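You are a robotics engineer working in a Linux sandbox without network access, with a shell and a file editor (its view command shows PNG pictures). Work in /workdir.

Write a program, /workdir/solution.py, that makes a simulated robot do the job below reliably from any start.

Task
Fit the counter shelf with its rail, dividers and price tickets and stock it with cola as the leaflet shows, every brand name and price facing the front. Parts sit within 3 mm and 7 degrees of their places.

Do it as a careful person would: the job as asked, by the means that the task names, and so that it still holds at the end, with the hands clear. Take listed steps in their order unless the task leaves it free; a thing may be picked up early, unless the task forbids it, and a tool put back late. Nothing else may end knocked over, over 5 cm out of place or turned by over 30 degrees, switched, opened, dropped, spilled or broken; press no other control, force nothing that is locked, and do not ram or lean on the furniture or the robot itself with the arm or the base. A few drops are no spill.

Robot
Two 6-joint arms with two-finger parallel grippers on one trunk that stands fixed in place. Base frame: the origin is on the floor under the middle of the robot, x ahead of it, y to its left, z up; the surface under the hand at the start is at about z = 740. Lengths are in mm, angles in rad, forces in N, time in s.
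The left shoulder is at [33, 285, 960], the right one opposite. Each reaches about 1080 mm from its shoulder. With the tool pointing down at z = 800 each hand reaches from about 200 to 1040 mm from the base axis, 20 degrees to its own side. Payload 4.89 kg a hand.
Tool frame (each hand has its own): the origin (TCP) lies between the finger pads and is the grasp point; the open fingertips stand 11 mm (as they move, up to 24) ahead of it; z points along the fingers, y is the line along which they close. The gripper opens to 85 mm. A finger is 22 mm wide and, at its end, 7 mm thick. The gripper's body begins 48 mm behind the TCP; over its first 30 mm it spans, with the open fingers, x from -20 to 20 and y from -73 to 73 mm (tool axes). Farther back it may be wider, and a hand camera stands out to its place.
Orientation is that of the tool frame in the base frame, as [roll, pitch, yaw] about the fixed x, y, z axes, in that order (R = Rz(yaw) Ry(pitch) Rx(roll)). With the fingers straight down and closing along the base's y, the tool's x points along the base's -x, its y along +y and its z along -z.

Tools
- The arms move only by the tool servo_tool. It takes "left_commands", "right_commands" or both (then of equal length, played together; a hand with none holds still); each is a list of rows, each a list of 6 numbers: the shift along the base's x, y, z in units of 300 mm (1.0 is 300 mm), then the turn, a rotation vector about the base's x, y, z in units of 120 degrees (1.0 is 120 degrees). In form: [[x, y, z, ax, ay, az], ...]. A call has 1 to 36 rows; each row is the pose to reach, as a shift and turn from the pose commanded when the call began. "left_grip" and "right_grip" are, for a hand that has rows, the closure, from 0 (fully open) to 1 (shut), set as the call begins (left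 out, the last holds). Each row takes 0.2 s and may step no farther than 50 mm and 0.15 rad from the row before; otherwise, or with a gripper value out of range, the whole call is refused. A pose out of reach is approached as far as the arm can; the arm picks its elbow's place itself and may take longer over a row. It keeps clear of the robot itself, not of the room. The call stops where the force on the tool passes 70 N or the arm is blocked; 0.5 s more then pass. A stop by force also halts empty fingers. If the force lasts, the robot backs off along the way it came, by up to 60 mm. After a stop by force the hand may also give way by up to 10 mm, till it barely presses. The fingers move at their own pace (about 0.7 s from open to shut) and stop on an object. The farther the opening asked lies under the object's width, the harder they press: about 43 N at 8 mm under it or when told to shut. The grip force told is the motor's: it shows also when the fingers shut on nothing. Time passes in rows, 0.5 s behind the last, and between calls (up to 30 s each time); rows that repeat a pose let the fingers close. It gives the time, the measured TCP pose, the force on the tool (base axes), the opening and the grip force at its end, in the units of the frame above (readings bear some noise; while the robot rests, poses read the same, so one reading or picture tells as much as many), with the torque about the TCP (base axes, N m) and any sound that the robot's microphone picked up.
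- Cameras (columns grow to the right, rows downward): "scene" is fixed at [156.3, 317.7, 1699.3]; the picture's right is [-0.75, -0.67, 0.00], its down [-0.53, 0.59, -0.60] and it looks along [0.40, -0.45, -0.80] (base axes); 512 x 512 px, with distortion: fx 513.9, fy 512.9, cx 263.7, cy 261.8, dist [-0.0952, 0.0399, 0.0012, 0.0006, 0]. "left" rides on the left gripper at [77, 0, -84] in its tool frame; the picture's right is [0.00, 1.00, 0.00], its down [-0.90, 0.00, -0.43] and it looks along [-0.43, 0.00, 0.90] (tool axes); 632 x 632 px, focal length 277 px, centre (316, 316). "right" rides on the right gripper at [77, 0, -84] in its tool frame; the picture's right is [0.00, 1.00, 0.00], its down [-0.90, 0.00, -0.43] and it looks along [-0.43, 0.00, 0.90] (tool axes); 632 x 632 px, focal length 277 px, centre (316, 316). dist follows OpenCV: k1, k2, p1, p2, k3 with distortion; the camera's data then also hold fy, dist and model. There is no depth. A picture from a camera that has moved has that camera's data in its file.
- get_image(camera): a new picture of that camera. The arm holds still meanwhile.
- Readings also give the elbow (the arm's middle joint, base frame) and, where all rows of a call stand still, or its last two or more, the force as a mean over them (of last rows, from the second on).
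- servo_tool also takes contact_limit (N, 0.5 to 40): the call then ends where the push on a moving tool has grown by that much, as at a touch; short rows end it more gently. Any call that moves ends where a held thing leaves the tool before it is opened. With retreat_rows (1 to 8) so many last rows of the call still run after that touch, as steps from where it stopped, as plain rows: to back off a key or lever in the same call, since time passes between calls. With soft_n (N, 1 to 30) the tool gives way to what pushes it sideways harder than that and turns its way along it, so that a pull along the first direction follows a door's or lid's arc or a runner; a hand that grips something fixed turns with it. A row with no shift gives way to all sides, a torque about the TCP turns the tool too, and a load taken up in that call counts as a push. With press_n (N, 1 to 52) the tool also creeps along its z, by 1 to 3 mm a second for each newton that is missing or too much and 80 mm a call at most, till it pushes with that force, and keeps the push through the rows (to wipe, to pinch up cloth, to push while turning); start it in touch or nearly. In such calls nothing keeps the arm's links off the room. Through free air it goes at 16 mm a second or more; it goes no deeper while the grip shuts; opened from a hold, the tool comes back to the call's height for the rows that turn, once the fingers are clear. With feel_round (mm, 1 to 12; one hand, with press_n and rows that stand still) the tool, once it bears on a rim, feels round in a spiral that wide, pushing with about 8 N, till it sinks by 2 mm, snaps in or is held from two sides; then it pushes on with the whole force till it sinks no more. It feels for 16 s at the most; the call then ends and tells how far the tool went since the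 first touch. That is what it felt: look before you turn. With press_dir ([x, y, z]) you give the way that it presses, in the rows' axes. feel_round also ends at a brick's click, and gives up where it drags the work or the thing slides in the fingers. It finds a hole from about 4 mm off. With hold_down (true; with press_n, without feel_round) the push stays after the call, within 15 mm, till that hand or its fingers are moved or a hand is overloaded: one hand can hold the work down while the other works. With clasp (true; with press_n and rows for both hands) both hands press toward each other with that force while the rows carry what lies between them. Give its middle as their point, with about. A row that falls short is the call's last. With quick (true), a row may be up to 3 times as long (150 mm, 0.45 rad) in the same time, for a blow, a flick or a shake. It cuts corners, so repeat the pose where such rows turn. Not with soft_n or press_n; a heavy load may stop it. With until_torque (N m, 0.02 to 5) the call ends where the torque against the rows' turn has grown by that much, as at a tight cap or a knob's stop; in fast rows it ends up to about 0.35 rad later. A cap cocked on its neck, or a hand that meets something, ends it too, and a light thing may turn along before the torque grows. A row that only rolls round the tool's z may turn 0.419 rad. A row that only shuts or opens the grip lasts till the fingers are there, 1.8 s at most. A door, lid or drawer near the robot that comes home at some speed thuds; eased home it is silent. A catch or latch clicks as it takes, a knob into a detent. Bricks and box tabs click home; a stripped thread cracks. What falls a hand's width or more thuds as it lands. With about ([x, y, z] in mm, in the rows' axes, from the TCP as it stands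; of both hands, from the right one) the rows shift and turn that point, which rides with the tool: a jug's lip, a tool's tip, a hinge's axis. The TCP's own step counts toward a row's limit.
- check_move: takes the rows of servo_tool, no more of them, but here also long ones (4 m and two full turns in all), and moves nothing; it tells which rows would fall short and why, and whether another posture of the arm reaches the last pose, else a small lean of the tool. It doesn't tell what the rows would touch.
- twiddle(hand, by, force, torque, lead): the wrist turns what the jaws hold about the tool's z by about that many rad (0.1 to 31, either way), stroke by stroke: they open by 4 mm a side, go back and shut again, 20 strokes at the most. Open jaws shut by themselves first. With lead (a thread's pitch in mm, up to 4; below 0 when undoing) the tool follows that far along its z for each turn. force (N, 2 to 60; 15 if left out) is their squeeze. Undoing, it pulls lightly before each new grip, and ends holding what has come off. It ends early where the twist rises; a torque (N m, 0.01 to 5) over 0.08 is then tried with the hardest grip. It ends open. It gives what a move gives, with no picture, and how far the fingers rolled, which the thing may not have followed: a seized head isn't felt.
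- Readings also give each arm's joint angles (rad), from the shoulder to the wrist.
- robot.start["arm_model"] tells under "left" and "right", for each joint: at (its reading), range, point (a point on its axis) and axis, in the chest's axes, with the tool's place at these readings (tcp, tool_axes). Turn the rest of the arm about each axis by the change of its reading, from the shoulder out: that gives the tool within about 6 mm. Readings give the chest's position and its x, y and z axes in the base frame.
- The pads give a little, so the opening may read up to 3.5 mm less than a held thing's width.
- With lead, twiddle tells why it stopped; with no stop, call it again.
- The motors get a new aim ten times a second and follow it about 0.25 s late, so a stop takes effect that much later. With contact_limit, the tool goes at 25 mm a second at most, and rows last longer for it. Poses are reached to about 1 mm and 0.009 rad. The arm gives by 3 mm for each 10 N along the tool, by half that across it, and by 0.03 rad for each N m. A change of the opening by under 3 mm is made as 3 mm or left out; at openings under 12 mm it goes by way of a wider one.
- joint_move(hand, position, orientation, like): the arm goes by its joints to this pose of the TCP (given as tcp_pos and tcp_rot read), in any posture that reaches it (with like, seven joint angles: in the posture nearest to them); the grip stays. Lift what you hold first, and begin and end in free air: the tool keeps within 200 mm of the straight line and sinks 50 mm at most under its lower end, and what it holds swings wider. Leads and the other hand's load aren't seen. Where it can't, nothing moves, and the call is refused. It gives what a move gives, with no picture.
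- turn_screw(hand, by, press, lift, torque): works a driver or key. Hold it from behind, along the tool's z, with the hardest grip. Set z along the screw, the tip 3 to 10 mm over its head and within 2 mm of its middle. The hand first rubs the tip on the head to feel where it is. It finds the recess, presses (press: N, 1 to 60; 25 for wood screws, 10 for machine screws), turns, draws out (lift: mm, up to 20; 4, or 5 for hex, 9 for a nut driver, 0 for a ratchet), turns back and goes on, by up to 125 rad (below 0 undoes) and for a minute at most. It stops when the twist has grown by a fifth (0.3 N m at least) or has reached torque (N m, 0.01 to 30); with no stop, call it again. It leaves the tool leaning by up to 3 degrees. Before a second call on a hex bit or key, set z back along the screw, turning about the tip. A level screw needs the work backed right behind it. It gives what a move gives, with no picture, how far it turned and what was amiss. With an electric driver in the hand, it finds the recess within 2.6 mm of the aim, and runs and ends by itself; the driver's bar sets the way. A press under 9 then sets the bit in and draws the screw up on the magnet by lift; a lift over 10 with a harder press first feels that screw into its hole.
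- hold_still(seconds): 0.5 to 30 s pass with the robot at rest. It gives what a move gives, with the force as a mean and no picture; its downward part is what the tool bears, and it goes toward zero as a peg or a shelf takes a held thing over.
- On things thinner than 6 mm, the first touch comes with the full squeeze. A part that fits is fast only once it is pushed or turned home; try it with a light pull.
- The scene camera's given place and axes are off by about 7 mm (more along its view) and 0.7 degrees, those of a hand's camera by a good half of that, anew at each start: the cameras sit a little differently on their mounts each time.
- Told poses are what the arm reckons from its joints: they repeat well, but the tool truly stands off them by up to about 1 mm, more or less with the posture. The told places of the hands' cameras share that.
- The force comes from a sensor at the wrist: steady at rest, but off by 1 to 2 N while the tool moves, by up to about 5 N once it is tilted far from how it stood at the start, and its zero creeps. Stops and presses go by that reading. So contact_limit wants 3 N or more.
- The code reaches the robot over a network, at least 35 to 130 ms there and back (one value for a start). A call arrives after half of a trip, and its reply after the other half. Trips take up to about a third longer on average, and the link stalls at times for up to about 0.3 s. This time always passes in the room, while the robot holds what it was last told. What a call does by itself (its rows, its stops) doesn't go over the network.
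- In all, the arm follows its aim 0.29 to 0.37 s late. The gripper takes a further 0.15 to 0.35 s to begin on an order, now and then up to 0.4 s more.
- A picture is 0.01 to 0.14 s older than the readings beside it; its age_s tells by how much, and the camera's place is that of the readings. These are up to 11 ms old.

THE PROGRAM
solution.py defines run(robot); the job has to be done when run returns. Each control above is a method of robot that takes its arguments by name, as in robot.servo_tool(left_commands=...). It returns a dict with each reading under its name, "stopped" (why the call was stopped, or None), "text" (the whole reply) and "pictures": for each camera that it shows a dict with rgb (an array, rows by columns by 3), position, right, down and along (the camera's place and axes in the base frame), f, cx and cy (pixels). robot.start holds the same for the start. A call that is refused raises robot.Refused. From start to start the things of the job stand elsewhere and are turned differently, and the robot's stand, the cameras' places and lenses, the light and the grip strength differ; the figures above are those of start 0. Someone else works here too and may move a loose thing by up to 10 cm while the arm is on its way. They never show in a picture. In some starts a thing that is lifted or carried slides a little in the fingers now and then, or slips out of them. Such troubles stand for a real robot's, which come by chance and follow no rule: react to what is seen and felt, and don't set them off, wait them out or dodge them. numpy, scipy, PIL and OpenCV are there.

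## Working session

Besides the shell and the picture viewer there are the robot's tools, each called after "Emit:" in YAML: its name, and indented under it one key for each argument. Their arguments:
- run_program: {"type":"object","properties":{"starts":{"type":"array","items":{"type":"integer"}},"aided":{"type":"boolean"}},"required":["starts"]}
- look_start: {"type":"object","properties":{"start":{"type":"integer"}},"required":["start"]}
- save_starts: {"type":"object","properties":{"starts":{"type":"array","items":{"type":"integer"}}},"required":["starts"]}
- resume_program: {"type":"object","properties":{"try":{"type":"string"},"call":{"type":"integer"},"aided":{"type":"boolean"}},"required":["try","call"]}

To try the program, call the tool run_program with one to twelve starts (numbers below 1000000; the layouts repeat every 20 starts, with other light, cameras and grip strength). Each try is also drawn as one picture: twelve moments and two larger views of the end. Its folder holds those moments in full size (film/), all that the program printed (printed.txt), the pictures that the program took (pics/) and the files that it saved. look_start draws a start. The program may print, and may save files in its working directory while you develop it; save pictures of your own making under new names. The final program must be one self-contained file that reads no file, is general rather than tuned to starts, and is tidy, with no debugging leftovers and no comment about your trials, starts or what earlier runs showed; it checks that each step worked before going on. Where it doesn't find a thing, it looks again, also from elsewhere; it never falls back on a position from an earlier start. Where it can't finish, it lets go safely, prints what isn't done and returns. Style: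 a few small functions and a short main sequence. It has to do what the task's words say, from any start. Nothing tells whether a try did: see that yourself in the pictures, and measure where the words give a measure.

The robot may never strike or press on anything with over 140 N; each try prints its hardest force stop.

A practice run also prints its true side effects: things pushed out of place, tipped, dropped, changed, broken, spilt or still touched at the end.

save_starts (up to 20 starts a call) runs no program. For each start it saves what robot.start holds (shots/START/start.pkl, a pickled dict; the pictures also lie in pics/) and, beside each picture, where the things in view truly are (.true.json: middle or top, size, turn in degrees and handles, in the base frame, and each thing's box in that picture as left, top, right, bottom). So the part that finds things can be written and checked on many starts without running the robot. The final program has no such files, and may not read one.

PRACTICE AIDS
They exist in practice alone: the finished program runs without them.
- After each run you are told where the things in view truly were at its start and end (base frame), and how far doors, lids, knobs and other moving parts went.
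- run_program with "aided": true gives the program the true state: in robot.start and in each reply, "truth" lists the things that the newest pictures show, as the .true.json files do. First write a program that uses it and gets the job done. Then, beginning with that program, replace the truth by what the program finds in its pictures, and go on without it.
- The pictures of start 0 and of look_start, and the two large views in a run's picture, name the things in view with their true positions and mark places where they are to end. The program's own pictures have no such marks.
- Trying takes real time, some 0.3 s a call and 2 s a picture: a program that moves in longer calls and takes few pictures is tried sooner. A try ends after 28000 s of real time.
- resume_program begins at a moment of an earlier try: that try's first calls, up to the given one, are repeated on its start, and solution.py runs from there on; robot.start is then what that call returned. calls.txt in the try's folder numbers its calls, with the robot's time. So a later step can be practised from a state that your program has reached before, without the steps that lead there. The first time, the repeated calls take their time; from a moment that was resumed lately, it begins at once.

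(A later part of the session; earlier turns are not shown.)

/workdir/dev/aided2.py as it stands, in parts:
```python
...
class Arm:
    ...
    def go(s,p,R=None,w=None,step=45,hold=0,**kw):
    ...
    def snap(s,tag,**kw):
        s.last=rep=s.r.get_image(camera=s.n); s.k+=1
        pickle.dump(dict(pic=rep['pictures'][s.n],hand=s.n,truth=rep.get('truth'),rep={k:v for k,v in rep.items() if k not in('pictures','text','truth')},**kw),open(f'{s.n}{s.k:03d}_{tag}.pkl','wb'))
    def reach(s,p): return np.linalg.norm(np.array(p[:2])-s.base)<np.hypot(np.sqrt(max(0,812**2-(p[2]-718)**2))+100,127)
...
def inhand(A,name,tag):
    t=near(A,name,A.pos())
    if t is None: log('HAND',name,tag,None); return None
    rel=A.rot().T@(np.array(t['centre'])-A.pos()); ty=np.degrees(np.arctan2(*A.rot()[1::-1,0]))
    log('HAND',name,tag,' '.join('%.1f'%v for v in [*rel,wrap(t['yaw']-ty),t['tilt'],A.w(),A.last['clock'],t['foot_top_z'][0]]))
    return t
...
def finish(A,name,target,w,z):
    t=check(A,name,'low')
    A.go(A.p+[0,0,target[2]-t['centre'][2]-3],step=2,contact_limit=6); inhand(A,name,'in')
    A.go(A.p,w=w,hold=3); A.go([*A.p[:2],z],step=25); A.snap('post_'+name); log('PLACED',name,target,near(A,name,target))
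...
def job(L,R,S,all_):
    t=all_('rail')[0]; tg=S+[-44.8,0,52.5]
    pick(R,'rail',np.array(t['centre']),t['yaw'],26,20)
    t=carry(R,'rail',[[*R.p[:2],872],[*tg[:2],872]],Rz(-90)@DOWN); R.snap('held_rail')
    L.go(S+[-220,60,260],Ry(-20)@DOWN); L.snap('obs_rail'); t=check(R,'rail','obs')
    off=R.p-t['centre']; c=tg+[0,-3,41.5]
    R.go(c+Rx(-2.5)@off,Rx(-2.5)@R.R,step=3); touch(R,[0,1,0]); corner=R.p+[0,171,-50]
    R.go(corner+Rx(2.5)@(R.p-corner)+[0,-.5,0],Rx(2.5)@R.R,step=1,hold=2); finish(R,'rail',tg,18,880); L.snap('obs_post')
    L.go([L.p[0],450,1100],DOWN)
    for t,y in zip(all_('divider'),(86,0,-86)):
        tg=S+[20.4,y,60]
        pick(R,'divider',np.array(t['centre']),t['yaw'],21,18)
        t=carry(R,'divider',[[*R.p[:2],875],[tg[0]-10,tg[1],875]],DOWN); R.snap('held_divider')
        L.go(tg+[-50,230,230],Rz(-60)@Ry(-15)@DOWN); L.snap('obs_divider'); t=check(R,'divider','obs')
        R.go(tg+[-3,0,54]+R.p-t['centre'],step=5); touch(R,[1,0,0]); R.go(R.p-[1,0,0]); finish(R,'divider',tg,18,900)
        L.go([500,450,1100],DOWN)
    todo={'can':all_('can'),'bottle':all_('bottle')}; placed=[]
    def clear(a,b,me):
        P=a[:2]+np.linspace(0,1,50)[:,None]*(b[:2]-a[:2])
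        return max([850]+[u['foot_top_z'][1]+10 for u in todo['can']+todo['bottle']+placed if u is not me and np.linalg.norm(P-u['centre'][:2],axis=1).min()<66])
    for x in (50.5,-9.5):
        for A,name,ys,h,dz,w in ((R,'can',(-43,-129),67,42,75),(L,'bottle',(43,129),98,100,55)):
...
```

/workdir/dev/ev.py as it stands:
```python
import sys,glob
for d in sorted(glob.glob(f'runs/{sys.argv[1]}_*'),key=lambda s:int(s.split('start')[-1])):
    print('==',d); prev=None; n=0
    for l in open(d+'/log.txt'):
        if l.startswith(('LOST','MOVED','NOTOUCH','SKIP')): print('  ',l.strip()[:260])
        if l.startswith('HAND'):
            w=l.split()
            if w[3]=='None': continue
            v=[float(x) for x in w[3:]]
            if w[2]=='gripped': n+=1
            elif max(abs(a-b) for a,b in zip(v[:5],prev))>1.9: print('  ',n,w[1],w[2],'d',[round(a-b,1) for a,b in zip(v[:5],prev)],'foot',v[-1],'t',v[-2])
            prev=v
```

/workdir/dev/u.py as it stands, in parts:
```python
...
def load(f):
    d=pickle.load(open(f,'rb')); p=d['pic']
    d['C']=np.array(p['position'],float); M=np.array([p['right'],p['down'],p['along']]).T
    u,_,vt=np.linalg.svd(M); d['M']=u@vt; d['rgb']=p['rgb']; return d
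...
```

Emit:
run_program:
  starts: [3,4,5,6,7,8]
  aided: true

```text
start 3: the program crashed; ended at 56 s after 36 calls; force stops 0; side effects: cs rail is still touched; picture: runs/009_start3/film.png
truly, at the start (base frame, mm): front rail middle [539.0, -160.0, 770.0], turned -86.0 degrees; shelf divider middle [497.0, -70.0, 778.0], turned -86.0 degrees; shelf divider middle [510.0, -254.0, 778.0], turned -86.0 degrees; shelf divider middle [460.0, -65.0, 778.0], turned -86.0 degrees; yellow price ticket middle [477.0, -304.0, 773.0], turned -86.0 degrees; green price ticket middle [470.0, -210.0, 773.0], turned -86.0 degrees; small cola bottle middle [874.0, 142.0, 838.0], turned 135.0 degrees; small cola bottle middle [832.0, 240.0, 838.0], turned -39.0 degrees; small cola bottle middle [846.0, 364.0, 838.0], turned -3.0 degrees; small cola bottle middle [565.0, 388.0, 838.0], turned 89.0 degrees; slim cola can middle [523.0, -402.0, 807.0], turned 136.0 degrees; slim cola can middle [777.0, -476.0, 807.0], turned 162.0 degrees; slim cola can middle [842.0, -252.0, 807.0], turned -122.0 degrees; slim cola can middle [730.0, -291.0, 807.0], turned -109.0 degrees; slotted block middle [503.0, -162.0, 750.0], turned -86.0 degrees; counter shelf middle [677.0, -50.0, 790.0], turned -90.0 degrees
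truly, at the end (base frame, mm): front rail middle [632.0, -49.0, 846.0], turned -90.0 degrees; shelf divider middle [497.0, -70.0, 778.0], turned -86.0 degrees; shelf divider middle [510.0, -254.0, 778.0], turned -86.0 degrees; shelf divider middle [460.0, -65.0, 778.0], turned -86.0 degrees; yellow price ticket middle [477.0, -304.0, 773.0], turned -86.0 degrees; green price ticket middle [470.0, -210.0, 773.0], turned -86.0 degrees; small cola bottle middle [874.0, 142.0, 838.0], turned 135.0 degrees; small cola bottle middle [832.0, 240.0, 838.0], turned -39.0 degrees; small cola bottle middle [846.0, 364.0, 838.0], turned -3.0 degrees; small cola bottle middle [565.0, 388.0, 838.0], turned 89.0 degrees; slim cola can middle [523.0, -402.0, 807.0], turned 136.0 degrees; slim cola can middle [777.0, -476.0, 807.0], turned 162.0 degrees; slim cola can middle [842.0, -252.0, 807.0], turned -122.0 degrees; slim cola can middle [730.0, -291.0, 807.0], turned -109.0 degrees; counter shelf middle [677.0, -50.0, 790.0], turned -90.0 degrees; slotted block middle [503.0, -162.0, 750.0], turned -86.0 degrees
Traceback (most recent call last):
  File "solution.py", line 89, in run
    try: job(L,R,S,all_)
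         ~~~^^^^^^^^^^^^
  File "solution.py", line 95, in job
    L.go(S+[-220,60,260],Ry(-20)@DOWN); L.snap('obs_rail'); t=check(R,'rail','obs')
                                                              ~~~~~^^^^^^^^^^^^^^^^
  File "solution.py", line 46, in check
    t=inhand(A,name,tag)
  File "solution.py", line 39, in inhand
    t=near(A,name,A.pos())
                  ~~~~~^^
  File "solution.py", line 12, in pos
    def pos(s): return np.array(s.last[s.n+'_tcp_pos'],float)
                                ~~~~~~^^^^^^^^^^^^^^^^
KeyError: 'right_tcp_pos'

start 4: the program crashed; ended at 58 s after 36 calls; force stops 0; side effects: cs rail is still touched; picture: runs/009_start4/film.png
truly, at the start (base frame, mm): front rail middle [574.0, 62.0, 770.0], turned -89.0 degrees; shelf divider middle [537.0, 153.0, 778.0], turned -89.0 degrees; shelf divider middle [540.0, -31.0, 778.0], turned -89.0 degrees; shelf divider middle [501.0, 161.0, 778.0], turned -89.0 degrees; yellow price ticket middle [505.0, -79.0, 773.0], turned -89.0 degrees; green price ticket middle [503.0, 16.0, 773.0], turned -89.0 degrees; small cola bottle middle [881.0, 338.0, 838.0], turned 179.0 degrees; small cola bottle middle [631.0, 313.0, 838.0], turned 155.0 degrees; small cola bottle middle [762.0, 299.0, 838.0], turned 29.0 degrees; small cola bottle middle [620.0, 432.0, 838.0], turned -2.0 degrees; slim cola can middle [886.0, 27.0, 807.0], turned -121.0 degrees; slim cola can middle [525.0, -210.0, 807.0], turned -51.0 degrees; slim cola can middle [783.0, -306.0, 807.0], turned -172.0 degrees; slim cola can middle [907.0, -299.0, 807.0], turned 88.0 degrees; slotted block middle [538.0, 61.0, 750.0], turned -89.0 degrees; counter shelf middle [727.0, 50.0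, 790.0], turned -90.0 degrees
truly, at the end (base frame, mm): front rail middle [682.0, 50.0, 847.0], turned -90.0 degrees; shelf divider middle [537.0, 153.0, 778.0], turned -89.0 degrees; shelf divider middle [540.0, -31.0, 778.0], turned -89.0 degrees; shelf divider middle [500.0, 161.0, 778.0], turned -89.0 degrees; yellow price ticket middle [505.0, -79.0, 773.0], turned -89.0 degrees; green price ticket middle [503.0, 16.0, 773.0], turned -89.0 degrees; small cola bottle middle [881.0, 338.0, 838.0], turned 179.0 degrees; small cola bottle middle [631.0, 313.0, 838.0], turned 155.0 degrees; small cola bottle middle [762.0, 299.0, 838.0], turned 29.0 degrees; small cola bottle middle [620.0, 432.0, 838.0], turned -2.0 degrees; slim cola can middle [886.0, 27.0, 807.0], turned -121.0 degrees; slim cola can middle [525.0, -210.0, 807.0], turned -51.0 degrees; slim cola can middle [783.0, -306.0, 807.0], turned -172.0 degrees; slim cola can middle [907.0, -299.0, 807.0], turned 88.0 degrees; counter shelf middle [727.0, 50.0, 790.0], turned -90.0 degrees; slotted block middle [538.0, 61.0, 750.0], turned -89.0 degrees
Traceback (most recent call last):
  File "solution.py", line 89, in run
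    try: job(L,R,S,all_)
         ~~~^^^^^^^^^^^^
  File "solution.py", line 95, in job
    L.go(S+[-220,60,260],Ry(-20)@DOWN); L.snap('obs_rail'); t=check(R,'rail','obs')
                                                              ~~~~~^^^^^^^^^^^^^^^^
  File "solution.py", line 46, in check
    t=inhand(A,name,tag)
  File "solution.py", line 39, in inhand
    t=near(A,name,A.pos())
                  ~~~~~^^
  File "solution.py", line 12, in pos
    def pos(s): return np.array(s.last[s.n+'_tcp_pos'],float)
                                ~~~~~~^^^^^^^^^^^^^^^^
KeyError: 'right_tcp_pos'

start 5: the program crashed; ended at 57 s after 36 calls; force stops 0; side effects: cs rail is still touched; picture: runs/009_start5/film.png
truly, at the start (base frame, mm): front rail middle [398.0, 7.0, 770.0], turned -88.0 degrees; shelf divider middle [358.0, 97.0, 778.0], turned -88.0 degrees; shelf divider middle [366.0, -87.0, 778.0], turned -88.0 degrees; shelf divider middle [322.0, 103.0, 778.0], turned -88.0 degrees; yellow price ticket middle [332.0, -136.0, 773.0], turned -88.0 degrees; green price ticket middle [328.0, -41.0, 773.0], turned -88.0 degrees; small cola bottle middle [716.0, -71.0, 838.0], turned 115.0 degrees; small cola bottle middle [516.0, 279.0, 838.0], turned 109.0 degrees; small cola bottle middle [710.0, 43.0, 838.0], turned -44.0 degrees; small cola bottle middle [411.0, 344.0, 838.0], turned 43.0 degrees; slim cola can middle [681.0, -521.0, 807.0], turned 87.0 degrees; slim cola can middle [598.0, -313.0, 807.0], turned 88.0 degrees; slim cola can middle [330.0, -248.0, 807.0], turned -129.0 degrees; slim cola can middle [476.0, -426.0, 807.0], turned -25.0 degrees; leaflet middle [879.0, -83.0, 873.0], turned -88.0 degrees; counter shelf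 middle [527.0, -50.0, 790.0], turned -90.0 degrees
truly, at the end (base frame, mm): front rail middle [482.0, -50.0, 847.0], turned -90.0 degrees; shelf divider middle [358.0, 97.0, 778.0], turned -88.0 degrees; shelf divider middle [366.0, -87.0, 778.0], turned -88.0 degrees; shelf divider middle [322.0, 103.0, 778.0], turned -88.0 degrees; yellow price ticket middle [332.0, -136.0, 773.0], turned -88.0 degrees; green price ticket middle [328.0, -41.0, 773.0], turned -88.0 degrees; small cola bottle middle [716.0, -71.0, 838.0], turned 115.0 degrees; small cola bottle middle [516.0, 279.0, 838.0], turned 109.0 degrees; small cola bottle middle [710.0, 43.0, 838.0], turned -44.0 degrees; small cola bottle middle [411.0, 344.0, 838.0], turned 43.0 degrees; slim cola can middle [681.0, -521.0, 807.0], turned 87.0 degrees; slim cola can middle [598.0, -313.0, 807.0], turned 88.0 degrees; slim cola can middle [330.0, -248.0, 807.0], turned -129.0 degrees; slim cola can middle [476.0, -426.0, 807.0], turned -25.0 degrees; counter shelf middle [527.0, -50.0, 790.0], turned -90.0 degrees; slotted block middle [362.0, 5.0, 750.0], turned -88.0 degrees
Traceback (most recent call last):
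  File "solution.py", line 89, in run
    try: job(L,R,S,all_)
         ~~~^^^^^^^^^^^^
  File "solution.py", line 95, in job
    L.go(S+[-220,60,260],Ry(-20)@DOWN); L.snap('obs_rail'); t=check(R,'rail','obs')
                                                              ~~~~~^^^^^^^^^^^^^^^^
  File "solution.py", line 46, in check
    t=inhand(A,name,tag)
  File "solution.py", line 39, in inhand
    t=near(A,name,A.pos())
                  ~~~~~^^
  File "solution.py", line 12, in pos
    def pos(s): return np.array(s.last[s.n+'_tcp_pos'],float)
                                ~~~~~~^^^^^^^^^^^^^^^^
KeyError: 'right_tcp_pos'

start 6: the program crashed; ended at 58 s after 36 calls; force stops 0; side effects: cs rail is still touched; picture: runs/009_start6/film.png
truly, at the start (base frame, mm): front rail middle [588.0, -49.0, 770.0], turned -83.0 degrees; shelf divider middle [540.0, 38.0, 778.0], turned -83.0 degrees; shelf divider middle [564.0, -145.0, 778.0], turned -83.0 degrees; shelf divider middle [503.0, 41.0, 778.0], turned -83.0 degrees; yellow price ticket middle [534.0, -197.0, 773.0], turned -83.0 degrees; green price ticket middle [522.0, -103.0, 773.0], turned -83.0 degrees; small cola bottle middle [885.0, 408.0, 838.0], turned -138.0 degrees; small cola bottle middle [729.0, 251.0, 838.0], turned -155.0 degrees; small cola bottle middle [880.0, 260.0, 838.0], turned 119.0 degrees; small cola bottle middle [655.0, 344.0, 838.0], turned 129.0 degrees; slim cola can middle [771.0, -246.0, 807.0], turned -6.0 degrees; slim cola can middle [602.0, -314.0, 807.0], turned -112.0 degrees; slim cola can middle [809.0, -373.0, 807.0], turned 103.0 degrees; slim cola can middle [655.0, -426.0, 807.0], turned 75.0 degrees; slotted block middle [552.0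, -53.0, 750.0], turned -83.0 degrees; counter shelf middle [727.0, 0.0, 790.0], turned -90.0 degrees
truly, at the end (base frame, mm): front rail middle [682.0, 0.0, 846.0], turned -90.0 degrees; shelf divider middle [540.0, 38.0, 778.0], turned -83.0 degrees; shelf divider middle [564.0, -145.0, 778.0], turned -83.0 degrees; shelf divider middle [503.0, 41.0, 778.0], turned -83.0 degrees; yellow price ticket middle [534.0, -197.0, 773.0], turned -83.0 degrees; green price ticket middle [522.0, -103.0, 773.0], turned -83.0 degrees; small cola bottle middle [885.0, 408.0, 838.0], turned -138.0 degrees; small cola bottle middle [729.0, 251.0, 838.0], turned -155.0 degrees; small cola bottle middle [880.0, 260.0, 838.0], turned 119.0 degrees; small cola bottle middle [655.0, 344.0, 838.0], turned 129.0 degrees; slim cola can middle [771.0, -246.0, 807.0], turned -6.0 degrees; slim cola can middle [602.0, -314.0, 807.0], turned -112.0 degrees; slim cola can middle [809.0, -373.0, 807.0], turned 103.0 degrees; slim cola can middle [655.0, -426.0, 807.0], turned 75.0 degrees; counter shelf middle [727.0, 0.0, 790.0], turned -90.0 degrees; slotted block middle [552.0, -53.0, 750.0], turned -83.0 degrees
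Traceback (most recent call last):
  File "solution.py", line 89, in run
    try: job(L,R,S,all_)
         ~~~^^^^^^^^^^^^
  File "solution.py", line 95, in job
    L.go(S+[-220,60,260],Ry(-20)@DOWN); L.snap('obs_rail'); t=check(R,'rail','obs')
                                                              ~~~~~^^^^^^^^^^^^^^^^
  File "solution.py", line 46, in check
    t=inhand(A,name,tag)
  File "solution.py", line 39, in inhand
    t=near(A,name,A.pos())
                  ~~~~~^^
  File "solution.py", line 12, in pos
    def pos(s): return np.array(s.last[s.n+'_tcp_pos'],float)
                                ~~~~~~^^^^^^^^^^^^^^^^
KeyError: 'right_tcp_pos'

start 7: the program crashed; ended at 59 s after 36 calls; force stops 0; side effects: cs rail is still touched; picture: runs/009_start7/film.png
truly, at the start (base frame, mm): front rail middle [428.0, -45.0, 770.0], turned -85.0 degrees; shelf divider middle [385.0, 44.0, 778.0], turned -85.0 degrees; shelf divider middle [400.0, -140.0, 778.0], turned -85.0 degrees; shelf divider middle [348.0, 49.0, 778.0], turned -85.0 degrees; yellow price ticket middle [368.0, -191.0, 773.0], turned -85.0 degrees; green price ticket middle [360.0, -96.0, 773.0], turned -85.0 degrees; small cola bottle middle [592.0, 184.0, 838.0], turned -164.0 degrees; small cola bottle middle [710.0, 292.0, 838.0], turned 73.0 degrees; small cola bottle middle [416.0, 186.0, 838.0], turned 164.0 degrees; small cola bottle middle [407.0, 286.0, 838.0], turned -106.0 degrees; slim cola can middle [558.0, -333.0, 807.0], turned 82.0 degrees; slim cola can middle [577.0, -539.0, 807.0], turned 97.0 degrees; slim cola can middle [475.0, -429.0, 807.0], turned 112.0 degrees; slim cola can middle [422.0, -314.0, 807.0], turned 138.0 degrees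; counter shelf middle [577.0, -50.0, 790.0], turned -90.0 degrees; leaflet middle [912.0, -61.0, 873.0], turned -94.0 degrees
truly, at the end (base frame, mm): front rail middle [533.0, -51.0, 847.0], turned -90.0 degrees; shelf divider middle [385.0, 44.0, 778.0], turned -85.0 degrees; shelf divider middle [400.0, -140.0, 778.0], turned -85.0 degrees; shelf divider middle [348.0, 49.0, 778.0], turned -85.0 degrees; yellow price ticket middle [368.0, -191.0, 773.0], turned -85.0 degrees; green price ticket middle [360.0, -96.0, 773.0], turned -85.0 degrees; small cola bottle middle [592.0, 184.0, 838.0], turned -164.0 degrees; small cola bottle middle [710.0, 292.0, 838.0], turned 73.0 degrees; small cola bottle middle [416.0, 186.0, 838.0], turned 164.0 degrees; small cola bottle middle [407.0, 286.0, 838.0], turned -106.0 degrees; slim cola can middle [558.0, -333.0, 807.0], turned 82.0 degrees; slim cola can middle [577.0, -539.0, 807.0], turned 97.0 degrees; slim cola can middle [475.0, -429.0, 807.0], turned 112.0 degrees; slim cola can middle [422.0, -314.0, 807.0], turned 138.0 degrees; counter shelf middle [577.0, -50.0, 790.0], turned -90.0 degrees; slotted block middle [392.0, -48.0, 750.0], turned -85.0 degrees
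Traceback (most recent call last):
  File "solution.py", line 89, in run
    try: job(L,R,S,all_)
         ~~~^^^^^^^^^^^^
  File "solution.py", line 95, in job
    L.go(S+[-220,60,260],Ry(-20)@DOWN); L.snap('obs_rail'); t=check(R,'rail','obs')
                                                              ~~~~~^^^^^^^^^^^^^^^^
  File "solution.py", line 46, in check
    t=inhand(A,name,tag)
  File "solution.py", line 39, in inhand
    t=near(A,name,A.pos())
                  ~~~~~^^
  File "solution.py", line 12, in pos
    def pos(s): return np.array(s.last[s.n+'_tcp_pos'],float)
                                ~~~~~~^^^^^^^^^^^^^^^^
KeyError: 'right_tcp_pos'

start 8: the program crashed; ended at 58 s after 36 calls; force stops 0; side effects: cs rail is still touched; picture: runs/009_start8/film.png
truly, at the start (base frame, mm): front rail middle [536.0, 50.0, 770.0], turned -90.0 degrees; shelf divider middle [500.0, 142.0, 778.0], turned -90.0 degrees; shelf divider middle [500.0, -42.0, 778.0], turned -90.0 degrees; shelf divider middle [464.0, 150.0, 778.0], turned -90.0 degrees; yellow price ticket middle [464.0, -90.0, 773.0], turned -90.0 degrees; green price ticket middle [464.0, 5.0, 773.0], turned -90.0 degrees; small cola bottle middle [519.0, 317.0, 838.0], turned -140.0 degrees; small cola bottle middle [653.0, 364.0, 838.0], turned -37.0 degrees; small cola bottle middle [828.0, -43.0, 838.0], turned -145.0 degrees; small cola bottle middle [593.0, 516.0, 838.0], turned 129.0 degrees; slim cola can middle [588.0, -225.0, 807.0], turned -79.0 degrees; slim cola can middle [715.0, -342.0, 807.0], turned 87.0 degrees; slim cola can middle [808.0, -181.0, 807.0], turned -8.0 degrees; slim cola can middle [479.0, -309.0, 807.0], turned 74.0 degrees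; slotted block middle [500.0, 50.0, 750.0], turned -90.0 degrees; counter shelf middle [677.0, 50.0, 790.0], turned -90.0 degrees
truly, at the end (base frame, mm): front rail middle [633.0, 50.0, 847.0], turned -90.0 degrees; shelf divider middle [500.0, 142.0, 778.0], turned -90.0 degrees; shelf divider middle [500.0, -42.0, 778.0], turned -90.0 degrees; shelf divider middle [464.0, 150.0, 778.0], turned -90.0 degrees; yellow price ticket middle [464.0, -90.0, 773.0], turned -90.0 degrees; green price ticket middle [464.0, 5.0, 773.0], turned -90.0 degrees; small cola bottle middle [519.0, 317.0, 838.0], turned -140.0 degrees; small cola bottle middle [653.0, 364.0, 838.0], turned -37.0 degrees; small cola bottle middle [828.0, -43.0, 838.0], turned -145.0 degrees; small cola bottle middle [593.0, 516.0, 838.0], turned 129.0 degrees; slim cola can middle [588.0, -225.0, 807.0], turned -79.0 degrees; slim cola can middle [715.0, -342.0, 807.0], turned 87.0 degrees; slim cola can middle [808.0, -181.0, 807.0], turned -8.0 degrees; slim cola can middle [479.0, -309.0, 807.0], turned 74.0 degrees; counter shelf middle [677.0, 50.0, 790.0], turned -90.0 degrees; slotted block middle [500.0, 50.0, 750.0], turned -90.0 degrees
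Traceback (most recent call last):
  File "solution.py", line 89, in run
    try: job(L,R,S,all_)
         ~~~^^^^^^^^^^^^
  File "solution.py", line 95, in job
    L.go(S+[-220,60,260],Ry(-20)@DOWN); L.snap('obs_rail'); t=check(R,'rail','obs')
                                                              ~~~~~^^^^^^^^^^^^^^^^
  File "solution.py", line 46, in check
    t=inhand(A,name,tag)
  File "solution.py", line 39, in inhand
    t=near(A,name,A.pos())
                  ~~~~~^^
  File "solution.py", line 12, in pos
    def pos(s): return np.array(s.last[s.n+'_tcp_pos'],float)
                                ~~~~~~^^^^^^^^^^^^^^^^
KeyError: 'right_tcp_pos'
```

```bash
cd /workdir; python3 dev/ev.py 009
```

```text
== runs/009_start3
== runs/009_start4
== runs/009_start5
== runs/009_start6
== runs/009_start7
   1 rail way0 d [0.3, 0.0, 0.0, 359.9, 0.0] foot 825.0 t 54.5
== runs/009_start8
```

```bash
cd /workdir; python3 -c "
import pickle,glob
f=sorted(glob.glob('runs/009_start3/right*held*'))[0]; d=pickle.load(open(f,'rb')); print(d['rep'])"
sed -i "s/s.last=rep=s.r.get_image(camera=s.n); s.k+=1/rep=s.r.get_image(camera=s.n); s.k+=1; s.last=dict(s.last,truth=rep['truth'])/; s/rep={k:v for k,v in rep.items()/rep={k:v for k,v in s.last.items()/" dev/aided2.py
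sed -i "s/t=near(A,name,A.pos())$/t=near(A,name,A.pos())/; s/L.snap('obs_rail'); t=check/L.snap('obs_rail'); R.go(R.p); t=check/; s/L.snap('obs_divider'); t=check/L.snap('obs_divider'); R.go(R.p); t=check/" dev/aided2.py
sed -i "s/elif max(abs(a-b) for a,b in zip(v\[:5\],prev))>1.9/elif max(abs((a-b+180)%360-180) for a,b in zip(v[:5],prev))>1.9/" dev/ev.py
cp dev/aided2.py solution.py
```

```text
{'stopped': None, 'taken': ''}
```

Emit:
run_program:
  starts: [3]
  aided: true

```text
start 3: the program ran to its end; ended at 344 s after 222 calls; force stops 0; side effects: none; picture: runs/010_start3/film.png
truly, at the start (base frame, mm): front rail middle [539.0, -160.0, 770.0], turned -86.0 degrees; shelf divider middle [497.0, -70.0, 778.0], turned -86.0 degrees; shelf divider middle [510.0, -254.0, 778.0], turned -86.0 degrees; shelf divider middle [460.0, -65.0, 778.0], turned -86.0 degrees; yellow price ticket middle [477.0, -304.0, 773.0], turned -86.0 degrees; green price ticket middle [470.0, -210.0, 773.0], turned -86.0 degrees; small cola bottle middle [874.0, 142.0, 838.0], turned 135.0 degrees; small cola bottle middle [832.0, 240.0, 838.0], turned -39.0 degrees; small cola bottle middle [846.0, 364.0, 838.0], turned -3.0 degrees; small cola bottle middle [565.0, 388.0, 838.0], turned 89.0 degrees; slim cola can middle [523.0, -402.0, 807.0], turned 136.0 degrees; slim cola can middle [777.0, -476.0, 807.0], turned 162.0 degrees; slim cola can middle [842.0, -252.0, 807.0], turned -122.0 degrees; slim cola can middle [730.0, -291.0, 807.0], turned -109.0 degrees; slotted block middle [503.0, -162.0, 750.0], turned -86.0 degrees; counter shelf middle [677.0, -50.0, 790.0], turned -90.0 degrees
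truly, at the end (base frame, mm): front rail middle [632.0, -49.0, 792.0], turned -90.0 degrees; shelf divider middle [699.0, 36.0, 800.0], turned 0.0 degrees; shelf divider middle [698.0, -50.0, 800.0], turned 0.0 degrees; shelf divider middle [699.0, -136.0, 800.0], turned 0.0 degrees; yellow price ticket middle [479.0, -304.0, 773.0], turned -86.0 degrees; green price ticket middle [472.0, -210.0, 773.0], turned -86.0 degrees; small cola bottle middle [874.0, 142.0, 838.0], turned 135.0 degrees; small cola bottle middle [728.0, -6.0, 868.0], turned -89.0 degrees; small cola bottle middle [728.0, 79.0, 868.0], turned -90.0 degrees; small cola bottle middle [565.0, 388.0, 838.0], turned 89.0 degrees; slim cola can middle [728.0, -94.0, 837.0], turned -90.0 degrees; slim cola can middle [667.0, -93.0, 837.0], turned -90.0 degrees; slim cola can middle [728.0, -179.0, 837.0], turned -90.0 degrees; slim cola can middle [730.0, -291.0, 807.0], turned -110.0 degrees; counter shelf middle [677.0, -50.0, 790.0], turned -90.0 degrees; slotted block middle [504.0, -162.0, 750.0], turned -86.0 degrees
```

```bash
cd /workdir; python3 dev/ev.py 010; grep -A22 'HAND rail obs' runs/010_start3/log.txt | cut -c1-150
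```

```text
== runs/010_start3
   6 can way0 d [-0.2, 0.1, 3.7, -1.0, 0.0] foot 846.0 t 235.4
   9 can way1 d [-0.1, 0.1, 2.4, -4.0, 0.0] foot 910.0 t 316.4
   10 can way0 d [-0.5, -0.6, 117.5, -1.0, 0.0] foot 740.0 t 338.2
   LOST ['chest position: [-0.0, -0.0, 960.0]', 'chest axes: [[1.0, 0.0, 0.0001], [0.0, 1.0, 0.0], [-0.0001, 0.0, 1.0]]', 'stopped in row 5 (right hand): the held thing left the tool; the commanded pose is now the measured one']
   LOST []
HAND rail obs -0.1 -0.2 26.1 179.8 0.0 4.7 55.5 823.0
right [632.4 -51.9 860. ] [632.  -51.6 859.9] F [-0.1 -0.3 -1.2] T [ 0.07 -0.02  0.02] w 4.7 t 57.4
right [632.4 -51.9 860. ] [632.  -51.4 859.8] F [-0.1 -0.3 -1.2] T [ 0.06 -0.02  0.03] w 4.7 t 58.7
right [632.4 -50.9 860. ] [632.  -51.4 859.8] F [ 0.1 -0.3 -1.1] T [0.06 0.01 0.02] w 4.7 t 60.1
right [632.4 -49.9 860. ] [632.4 -50.2 859.6] F [ 0.2  0.  -0.9] T [0.01 0.02 0.02] w 4.7 t 61.4
right [632.4 -48.9 860. ] [631.9 -49.2 860.4] F [ 0.4  0.6 -1.1] T [-0.07  0.06  0.01] w 4.7 t 62.8
right [632.4 -47.9 860. ] [632.5 -48.2 860.2] F [ 0.6  0.3 -1.2] T [-0.05  0.08 -0.01] w 4.7 t 64.1
right [632.4 -46.9 860. ] [632.1 -47.4 859.8] F [ 0.7 -1.3 -0.6] T [ 0.02  0.09 -0.01] w 4.7 t 65.4
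right [632.4 -45.9 860. ] [632.4 -47.1 860.6] F [ 0.3 -4.  -0.7] T [-0.11  0.11  0.06] w 4.7 t 66.8
TOUCH 5 [ 0.4 -3.7  0.5]
right [632.4 -48.4 852.5] [632.  -49.3 852.7] F [ 0.2 -5.2 -0.1] T [0.02 0.04 0.03] w 4.7 t 69.5
HAND rail low 0.4 -0.1 25.7 179.9 0.0 4.7 69.5 804.0
STOP stopped in row 7 (right hand): the force on the tool changed by as much as was asked; the commanded pose now lies on the row's line, as far along
right [632.4 -48.4 815. ] [632.  -49.3 843.1] F [-0.2 -1.2 -1.4] T [-0.03 -0.01  0.01] w 4.7 t 71.6
HAND rail in 0.4 -0.1 26.1 179.9 0.0 4.7 71.6 794.0
right [632.  -49.3 843.1] [632.5 -48.3 843.5] F [ 0.  -0.4 -0.7] T [ 0.05 -0.03  0.03] w 18.0 t 73.5
right [632.  -49.3 880. ] [632.5 -48.4 880.4] F [ 0.  -0.3 -0.4] T [ 0.05 -0.01  0.  ] w 18.0 t 74.7
PLACED rail [632.2 -50.  792.5] {'name': 'front rail', 'centre': [632.0, -49.0, 792.0], 'size': [342.0, 5.0, 45.0], 'yaw': -90.0, 'tilt': 0, 'foot_top
left [ 457.  450. 1100.] [ 456.2  450.  1099.4] F [-0.7  0.   0.2] T [ 0.03 -0.11  0.  ] w 85.2 t 77.8
right [497. -70. 880.] [497.7 -69.  880.9] F [ 0.   0.2 -0.5] T [-0.02  0.01  0.02] w 18.0 t 79.3
right [497. -70. 869.] [497.5 -69.  870.2] F [-0.6 -0.1  0.1] T [ 0.03 -0.09  0.04] w 18.0 t 80.3
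right [497. -70. 834.] [497.3 -68.9 835.1] F [-0.3  0.1  0.3] T [-0.01 -0.06  0.03] w 18.0 t 81.7
right [497. -70. 799.] [497.  -69.  799.3] F [ 0.1 -0.2  0.5] T [ 0.03 -0.01  0.02] w 18.0 t 83.0
```

```bash
cd /workdir; python3 - <<'EOF'
s=open('dev/aided2.py').read()
s=s.replace("""    A.go(A.p+[0,0,target[2]-t['centre'][2]-3],step=2,contact_limit=6); inhand(A,name,'in')""",
"""    goal=A.p+[0,0,target[2]-t['centre'][2]-3]
    for k in range(3):
        A.go([*A.p[:2],goal[2]],step=2,contact_limit=6)
        if A.p[2]<goal[2]+5: break
    inhand(A,name,'in')""")
s=s.replace("+[0,-.5,0],Rx","+[0,-1.5,0],Rx")
open('dev/aided2.py','w').write(s); open('solution.py','w').write(s)
EOF
```

```text
(no output)
```

Emit:
run_program:
  starts: [4,5,6,7,8,9,10,11]
  aided: true

```text
start 4: the program ran to its end; ended at 472 s after 280 calls; force stops 0; side effects: none; picture: runs/011_start4/film.png
truly, at the start (base frame, mm): front rail middle [574.0, 62.0, 770.0], turned -89.0 degrees; shelf divider middle [537.0, 153.0, 778.0], turned -89.0 degrees; shelf divider middle [540.0, -31.0, 778.0], turned -89.0 degrees; shelf divider middle [501.0, 161.0, 778.0], turned -89.0 degrees; yellow price ticket middle [505.0, -79.0, 773.0], turned -89.0 degrees; green price ticket middle [503.0, 16.0, 773.0], turned -89.0 degrees; small cola bottle middle [881.0, 338.0, 838.0], turned 179.0 degrees; small cola bottle middle [631.0, 313.0, 838.0], turned 155.0 degrees; small cola bottle middle [762.0, 299.0, 838.0], turned 29.0 degrees; small cola bottle middle [620.0, 432.0, 838.0], turned -2.0 degrees; slim cola can middle [886.0, 27.0, 807.0], turned -121.0 degrees; slim cola can middle [525.0, -210.0, 807.0], turned -51.0 degrees; slim cola can middle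 [783.0, -306.0, 807.0], turned -172.0 degrees; slim cola can middle [907.0, -299.0, 807.0], turned 88.0 degrees; slotted block middle [538.0, 61.0, 750.0], turned -89.0 degrees; counter shelf middle [727.0, 50.0, 790.0], turned -90.0 degrees
truly, at the end (base frame, mm): front rail middle [682.0, 50.0, 792.0], turned -90.0 degrees; shelf divider middle [748.0, 136.0, 800.0], turned 0.0 degrees; shelf divider middle [748.0, 50.0, 800.0], turned 0.0 degrees; shelf divider middle [748.0, -36.0, 800.0], turned 0.0 degrees; yellow price ticket middle [648.0, 136.0, 771.0], turned -90.0 degrees; green price ticket middle [648.0, -36.0, 771.0], turned -90.0 degrees; small cola bottle middle [778.0, 95.0, 868.0], turned -90.0 degrees; small cola bottle middle [776.0, 178.0, 868.0], turned -89.0 degrees; small cola bottle middle [717.0, 92.0, 868.0], turned -90.0 degrees; small cola bottle middle [718.0, 180.0, 868.0], turned -90.0 degrees; slim cola can middle [886.0, 27.0, 807.0], turned -121.0 degrees; slim cola can middle [778.0, 7.0, 837.0], turned -91.0 degrees; slim cola can middle [778.0, -79.0, 837.0], turned -90.0 degrees; slim cola can middle [718.0, 8.0, 837.0], turned -90.0 degrees; slotted block middle [538.0, 61.0, 750.0], turned -89.0 degrees; counter shelf middle [727.0, 50.0, 790.0], turned -90.0 degrees

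start 5: the program ran to its end; ended at 495 s after 298 calls; force stops 0; side effects: none; picture: runs/011_start5/film.png
truly, at the start (base frame, mm): front rail middle [398.0, 7.0, 770.0], turned -88.0 degrees; shelf divider middle [358.0, 97.0, 778.0], turned -88.0 degrees; shelf divider middle [366.0, -87.0, 778.0], turned -88.0 degrees; shelf divider middle [322.0, 103.0, 778.0], turned -88.0 degrees; yellow price ticket middle [332.0, -136.0, 773.0], turned -88.0 degrees; green price ticket middle [328.0, -41.0, 773.0], turned -88.0 degrees; small cola bottle middle [716.0, -71.0, 838.0], turned 115.0 degrees; small cola bottle middle [516.0, 279.0, 838.0], turned 109.0 degrees; small cola bottle middle [710.0, 43.0, 838.0], turned -44.0 degrees; small cola bottle middle [411.0, 344.0, 838.0], turned 43.0 degrees; slim cola can middle [681.0, -521.0, 807.0], turned 87.0 degrees; slim cola can middle [598.0, -313.0, 807.0], turned 88.0 degrees; slim cola can middle [330.0, -248.0, 807.0], turned -129.0 degrees; slim cola can middle [476.0, -426.0, 807.0], turned -25.0 degrees; leaflet middle [879.0, -83.0, 873.0], turned -88.0 degrees; counter shelf middle [527.0, -50.0, 790.0], turned -90.0 degrees
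truly, at the end (base frame, mm): front rail middle [482.0, -50.0, 792.0], turned -90.0 degrees; shelf divider middle [548.0, 36.0, 800.0], turned 0.0 degrees; shelf divider middle [548.0, -50.0, 800.0], turned 0.0 degrees; shelf divider middle [548.0, -135.0, 800.0], turned 0.0 degrees; yellow price ticket middle [448.0, 36.0, 771.0], turned -90.0 degrees; green price ticket middle [448.0, -135.0, 771.0], turned -90.0 degrees; small cola bottle middle [579.0, -6.0, 868.0], turned -90.0 degrees; small cola bottle middle [579.0, 79.0, 868.0], turned -90.0 degrees; small cola bottle middle [518.0, -8.0, 868.0], turned -90.0 degrees; small cola bottle middle [519.0, 79.0, 868.0], turned -90.0 degrees; slim cola can middle [578.0, -179.0, 837.0], turned -90.0 degrees; slim cola can middle [578.0, -92.0, 837.0], turned -91.0 degrees; slim cola can middle [518.0, -93.0, 837.0], turned -90.0 degrees; slim cola can middle [517.0, -179.0, 837.0], turned -90.0 degrees; slotted block middle [361.0, 5.0, 750.0], turned -88.0 degrees; counter shelf middle [527.0, -50.0, 790.0], turned -90.0 degrees

start 6: the program ran to its end; ended at 458 s after 279 calls; force stops 0; side effects: none; picture: runs/011_start6/film.png
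truly, at the start (base frame, mm): front rail middle [588.0, -49.0, 770.0], turned -83.0 degrees; shelf divider middle [540.0, 38.0, 778.0], turned -83.0 degrees; shelf divider middle [564.0, -145.0, 778.0], turned -83.0 degrees; shelf divider middle [503.0, 41.0, 778.0], turned -83.0 degrees; yellow price ticket middle [534.0, -197.0, 773.0], turned -83.0 degrees; green price ticket middle [522.0, -103.0, 773.0], turned -83.0 degrees; small cola bottle middle [885.0, 408.0, 838.0], turned -138.0 degrees; small cola bottle middle [729.0, 251.0, 838.0], turned -155.0 degrees; small cola bottle middle [880.0, 260.0, 838.0], turned 119.0 degrees; small cola bottle middle [655.0, 344.0, 838.0], turned 129.0 degrees; slim cola can middle [771.0, -246.0, 807.0], turned -6.0 degrees; slim cola can middle [602.0, -314.0, 807.0], turned -112.0 degrees; slim cola can middle [809.0, -373.0, 807.0], turned 103.0 degrees; slim cola can middle [655.0, -426.0, 807.0], turned 75.0 degrees; slotted block middle [552.0, -53.0, 750.0], turned -83.0 degrees; counter shelf middle [727.0, 0.0, 790.0], turned -90.0 degrees
truly, at the end (base frame, mm): front rail middle [682.0, 1.0, 792.0], turned -90.0 degrees; shelf divider middle [748.0, 86.0, 800.0], turned 0.0 degrees; shelf divider middle [748.0, 0.0, 800.0], turned 0.0 degrees; shelf divider middle [749.0, -86.0, 800.0], turned 0.0 degrees; yellow price ticket middle [648.0, 86.0, 771.0], turned -90.0 degrees; green price ticket middle [648.0, -86.0, 771.0], turned -90.0 degrees; small cola bottle middle [885.0, 408.0, 838.0], turned -138.0 degrees; small cola bottle middle [779.0, 44.0, 868.0], turned -89.0 degrees; small cola bottle middle [777.0, 130.0, 868.0], turned -91.0 degrees; small cola bottle middle [718.0, 44.0, 868.0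], turned -90.0 degrees; slim cola can middle [778.0, -42.0, 837.0], turned -90.0 degrees; slim cola can middle [777.0, -129.0, 837.0], turned -90.0 degrees; slim cola can middle [718.0, -42.0, 837.0], turned -90.0 degrees; slim cola can middle [717.0, -129.0, 837.0], turned -90.0 degrees; slotted block middle [552.0, -53.0, 750.0], turned -83.0 degrees; counter shelf middle [727.0, 0.0, 790.0], turned -90.0 degrees

start 7: the program ran to its end; ended at 273 s after 175 calls; force stops 0; side effects: none; picture: runs/011_start7/film.png
truly, at the start (base frame, mm): front rail middle [428.0, -45.0, 770.0], turned -85.0 degrees; shelf divider middle [385.0, 44.0, 778.0], turned -85.0 degrees; shelf divider middle [400.0, -140.0, 778.0], turned -85.0 degrees; shelf divider middle [348.0, 49.0, 778.0], turned -85.0 degrees; yellow price ticket middle [368.0, -191.0, 773.0], turned -85.0 degrees; green price ticket middle [360.0, -96.0, 773.0], turned -85.0 degrees; small cola bottle middle [592.0, 184.0, 838.0], turned -164.0 degrees; small cola bottle middle [710.0, 292.0, 838.0], turned 73.0 degrees; small cola bottle middle [416.0, 186.0, 838.0], turned 164.0 degrees; small cola bottle middle [407.0, 286.0, 838.0], turned -106.0 degrees; slim cola can middle [558.0, -333.0, 807.0], turned 82.0 degrees; slim cola can middle [577.0, -539.0, 807.0], turned 97.0 degrees; slim cola can middle [475.0, -429.0, 807.0], turned 112.0 degrees; slim cola can middle [422.0, -314.0, 807.0], turned 138.0 degrees; counter shelf middle [577.0, -50.0, 790.0], turned -90.0 degrees; leaflet middle [912.0, -61.0, 873.0], turned -94.0 degrees
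truly, at the end (base frame, mm): front rail middle [532.0, -50.0, 792.0], turned -90.0 degrees; shelf divider middle [598.0, 36.0, 800.0], turned 0.0 degrees; shelf divider middle [598.0, -50.0, 800.0], turned 0.0 degrees; shelf divider middle [598.0, -136.0, 800.0], turned 0.0 degrees; yellow price ticket middle [368.0, -190.0, 773.0], turned -85.0 degrees; green price ticket middle [361.0, -96.0, 773.0], turned -85.0 degrees; small cola bottle middle [589.0, 184.0, 838.0], turned -164.0 degrees; small cola bottle middle [710.0, 292.0, 838.0], turned 73.0 degrees; small cola bottle middle [416.0, 186.0, 838.0], turned 164.0 degrees; small cola bottle middle [407.0, 286.0, 838.0], turned -106.0 degrees; slim cola can middle [627.0, -93.0, 837.0], turned -90.0 degrees; slim cola can middle [628.0, -179.0, 837.0], turned -90.0 degrees; slim cola can middle [475.0, -429.0, 807.0], turned 112.0 degrees; slim cola can middle [422.0, -314.0, 807.0], turned 138.0 degrees; counter shelf middle [577.0, -50.0, 790.0], turned -90.0 degrees; slotted block middle [393.0, -48.0, 750.0], turned -85.0 degrees

start 8: the program ran to its end; ended at 447 s after 279 calls; force stops 0; side effects: none; picture: runs/011_start8/film.png
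truly, at the start (base frame, mm): front rail middle [536.0, 50.0, 770.0], turned -90.0 degrees; shelf divider middle [500.0, 142.0, 778.0], turned -90.0 degrees; shelf divider middle [500.0, -42.0, 778.0], turned -90.0 degrees; shelf divider middle [464.0, 150.0, 778.0], turned -90.0 degrees; yellow price ticket middle [464.0, -90.0, 773.0], turned -90.0 degrees; green price ticket middle [464.0, 5.0, 773.0], turned -90.0 degrees; small cola bottle middle [519.0, 317.0, 838.0], turned -140.0 degrees; small cola bottle middle [653.0, 364.0, 838.0], turned -37.0 degrees; small cola bottle middle [828.0, -43.0, 838.0], turned -145.0 degrees; small cola bottle middle [593.0, 516.0, 838.0], turned 129.0 degrees; slim cola can middle [588.0, -225.0, 807.0], turned -79.0 degrees; slim cola can middle [715.0, -342.0, 807.0], turned 87.0 degrees; slim cola can middle [808.0, -181.0, 807.0], turned -8.0 degrees; slim cola can middle [479.0, -309.0, 807.0], turned 74.0 degrees; slotted block middle [500.0, 50.0, 750.0], turned -90.0 degrees; counter shelf middle [677.0, 50.0, 790.0], turned -90.0 degrees
truly, at the end (base frame, mm): front rail middle [632.0, 50.0, 792.0], turned -90.0 degrees; shelf divider middle [698.0, 136.0, 800.0], turned 0.0 degrees; shelf divider middle [698.0, 50.0, 800.0], turned 0.0 degrees; shelf divider middle [698.0, -36.0, 800.0], turned 0.0 degrees; yellow price ticket middle [598.0, 136.0, 771.0], turned -90.0 degrees; green price ticket middle [598.0, -36.0, 771.0], turned -90.0 degrees; small cola bottle middle [728.0, 93.0, 868.0], turned -89.0 degrees; small cola bottle middle [727.0, 179.0, 868.0], turned -90.0 degrees; small cola bottle middle [828.0, -43.0, 838.0], turned -145.0 degrees; small cola bottle middle [669.0, 93.0, 868.0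], turned -90.0 degrees; slim cola can middle [728.0, 7.0, 837.0], turned -90.0 degrees; slim cola can middle [727.0, -79.0, 837.0], turned -90.0 degrees; slim cola can middle [668.0, 7.0, 837.0], turned -90.0 degrees; slim cola can middle [668.0, -79.0, 837.0], turned -90.0 degrees; slotted block middle [500.0, 50.0, 750.0], turned -90.0 degrees; counter shelf middle [677.0, 50.0, 790.0], turned -90.0 degrees

start 9: the program ran to its end; ended at 431 s after 265 calls; force stops 0; side effects: none; picture: runs/011_start9/film.png
truly, at the start (base frame, mm): front rail middle [469.0, -103.0, 770.0], turned -91.0 degrees; shelf divider middle [434.0, -10.0, 778.0], turned -91.0 degrees; shelf divider middle [432.0, -194.0, 778.0], turned -91.0 degrees; shelf divider middle [398.0, -2.0, 778.0], turned -91.0 degrees; yellow price ticket middle [395.0, -242.0, 773.0], turned -91.0 degrees; green price ticket middle [396.0, -147.0, 773.0], turned -91.0 degrees; small cola bottle middle [800.0, 130.0, 838.0], turned 71.0 degrees; small cola bottle middle [421.0, 135.0, 838.0], turned 22.0 degrees; small cola bottle middle [501.0, 255.0, 838.0], turned 93.0 degrees; small cola bottle middle [770.0, 45.0, 838.0], turned 89.0 degrees; slim cola can middle [675.0, -339.0, 807.0], turned -171.0 degrees; slim cola can middle [861.0, -336.0, 807.0], turned 108.0 degrees; slim cola can middle [772.0, -277.0, 807.0], turned -21.0 degrees; slim cola can middle [672.0, -520.0, 807.0], turned -69.0 degrees; counter shelf middle [627.0, -100.0, 790.0], turned -90.0 degrees; slotted block middle [433.0, -102.0, 750.0], turned -91.0 degrees
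truly, at the end (base frame, mm): front rail middle [582.0, -99.0, 792.0], turned -90.0 degrees; shelf divider middle [648.0, -14.0, 800.0], turned 0.0 degrees; shelf divider middle [649.0, -100.0, 800.0], turned 0.0 degrees; shelf divider middle [649.0, -186.0, 800.0], turned 0.0 degrees; yellow price ticket middle [548.0, -14.0, 771.0], turned -90.0 degrees; green price ticket middle [548.0, -186.0, 771.0], turned -90.0 degrees; small cola bottle middle [800.0, 130.0, 838.0], turned 71.0 degrees; small cola bottle middle [678.0, -58.0, 868.0], turned -89.0 degrees; small cola bottle middle [679.0, 29.0, 868.0], turned -90.0 degrees; small cola bottle middle [770.0, 45.0, 838.0], turned 89.0 degrees; slim cola can middle [678.0, -143.0, 837.0], turned -91.0 degrees; slim cola can middle [618.0, -144.0, 837.0], turned -90.0 degrees; slim cola can middle [677.0, -229.0, 837.0], turned -90.0 degrees; slim cola can middle [617.0, -230.0, 837.0], turned -90.0 degrees; slotted block middle [433.0, -102.0, 750.0], turned -91.0 degrees; counter shelf middle [627.0, -100.0, 790.0], turned -90.0 degrees

start 10: the program ran to its end; ended at 452 s after 295 calls; force stops 0; side effects: none; picture: runs/011_start10/film.png
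truly, at the start (base frame, mm): front rail middle [514.0, -15.0, 770.0], turned -91.0 degrees; shelf divider middle [479.0, 78.0, 778.0], turned -91.0 degrees; shelf divider middle [476.0, -106.0, 778.0], turned -91.0 degrees; shelf divider middle [444.0, 86.0, 778.0], turned -91.0 degrees; yellow price ticket middle [440.0, -154.0, 773.0], turned -91.0 degrees; green price ticket middle [441.0, -59.0, 773.0], turned -91.0 degrees; small cola bottle middle [838.0, 195.0, 838.0], turned -36.0 degrees; small cola bottle middle [892.0, 325.0, 838.0], turned 173.0 degrees; small cola bottle middle [441.0, 255.0, 838.0], turned 15.0 degrees; small cola bottle middle [566.0, 340.0, 838.0], turned 67.0 degrees; slim cola can middle [719.0, -490.0, 807.0], turned 129.0 degrees; slim cola can middle [575.0, -318.0, 807.0], turned 174.0 degrees; slim cola can middle [488.0, -317.0, 807.0], turned -138.0 degrees; slim cola can middle [722.0, -261.0, 807.0], turned 160.0 degrees; slotted block middle [478.0, -14.0, 750.0], turned -91.0 degrees; counter shelf middle [677.0, 0.0, 790.0], turned -90.0 degrees
truly, at the end (base frame, mm): front rail middle [632.0, 0.0, 792.0], turned -90.0 degrees; shelf divider middle [698.0, 86.0, 800.0], turned 0.0 degrees; shelf divider middle [698.0, 0.0, 800.0], turned 0.0 degrees; shelf divider middle [699.0, -86.0, 800.0], turned 0.0 degrees; yellow price ticket middle [598.0, 86.0, 771.0], turned -90.0 degrees; green price ticket middle [598.0, -86.0, 771.0], turned -90.0 degrees; small cola bottle middle [728.0, 44.0, 868.0], turned -90.0 degrees; small cola bottle middle [728.0, 130.0, 868.0], turned -90.0 degrees; small cola bottle middle [668.0, 43.0, 868.0], turned -90.0 degrees; small cola bottle middle [667.0, 128.0, 868.0],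 turned -90.0 degrees; slim cola can middle [668.0, -42.0, 837.0], turned -90.0 degrees; slim cola can middle [728.0, -43.0, 837.0], turned -90.0 degrees; slim cola can middle [728.0, -129.0, 837.0], turned -90.0 degrees; slim cola can middle [667.0, -128.0, 837.0], turned -90.0 degrees; slotted block middle [478.0, -14.0, 750.0], turned -91.0 degrees; counter shelf middle [677.0, 0.0, 790.0], turned -90.0 degrees

start 11: the program ran to its end; ended at 55 s after 36 calls; force stops 0; side effects: none; picture: runs/011_start11/film.png
truly, at the start (base frame, mm): front rail middle [546.0, -51.0, 770.0], turned -91.0 degrees; shelf divider middle [512.0, 41.0, 778.0], turned -91.0 degrees; shelf divider middle [508.0, -143.0, 778.0], turned -91.0 degrees; shelf divider middle [476.0, 50.0, 778.0], turned -91.0 degrees; yellow price ticket middle [472.0, -190.0, 773.0], turned -91.0 degrees; green price ticket middle [473.0, -95.0, 773.0], turned -91.0 degrees; small cola bottle middle [662.0, 260.0, 838.0], turned -57.0 degrees; small cola bottle middle [860.0, 446.0, 838.0], turned 124.0 degrees; small cola bottle middle [842.0, 76.0, 838.0], turned -92.0 degrees; small cola bottle middle [806.0, 256.0, 838.0], turned -109.0 degrees; slim cola can middle [537.0, -336.0, 807.0], turned -70.0 degrees; slim cola can middle [783.0, -424.0, 807.0], turned 135.0 degrees; slim cola can middle [709.0, -344.0, 807.0], turned 89.0 degrees; slim cola can middle [786.0, -239.0, 807.0], turned 21.0 degrees; slotted block middle [510.0, -51.0, 750.0], turned -91.0 degrees; counter shelf middle [677.0, 0.0, 790.0], turned -90.0 degrees
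truly, at the end (base frame, mm): front rail middle [546.0, -52.0, 770.0], turned -91.0 degrees; shelf divider middle [512.0, 41.0, 778.0], turned -91.0 degrees; shelf divider middle [508.0, -143.0, 778.0], turned -91.0 degrees; shelf divider middle [476.0, 50.0, 778.0], turned -91.0 degrees; yellow price ticket middle [472.0, -190.0, 773.0], turned -91.0 degrees; green price ticket middle [473.0, -95.0, 773.0], turned -91.0 degrees; small cola bottle middle [662.0, 260.0, 838.0], turned -57.0 degrees; small cola bottle middle [860.0, 446.0, 838.0], turned 124.0 degrees; small cola bottle middle [842.0, 76.0, 838.0], turned -92.0 degrees; small cola bottle middle [806.0, 256.0, 838.0], turned -109.0 degrees; slim cola can middle [537.0, -336.0, 807.0], turned -70.0 degrees; slim cola can middle [783.0, -424.0, 807.0], turned 135.0 degrees; slim cola can middle [709.0, -344.0, 807.0], turned 89.0 degrees; slim cola can middle [786.0, -239.0, 807.0], turned 21.0 degrees; slotted block middle [510.0, -51.0, 750.0], turned -91.0 degrees; counter shelf middle [677.0, 0.0, 790.0], turned -90.0 degrees
```

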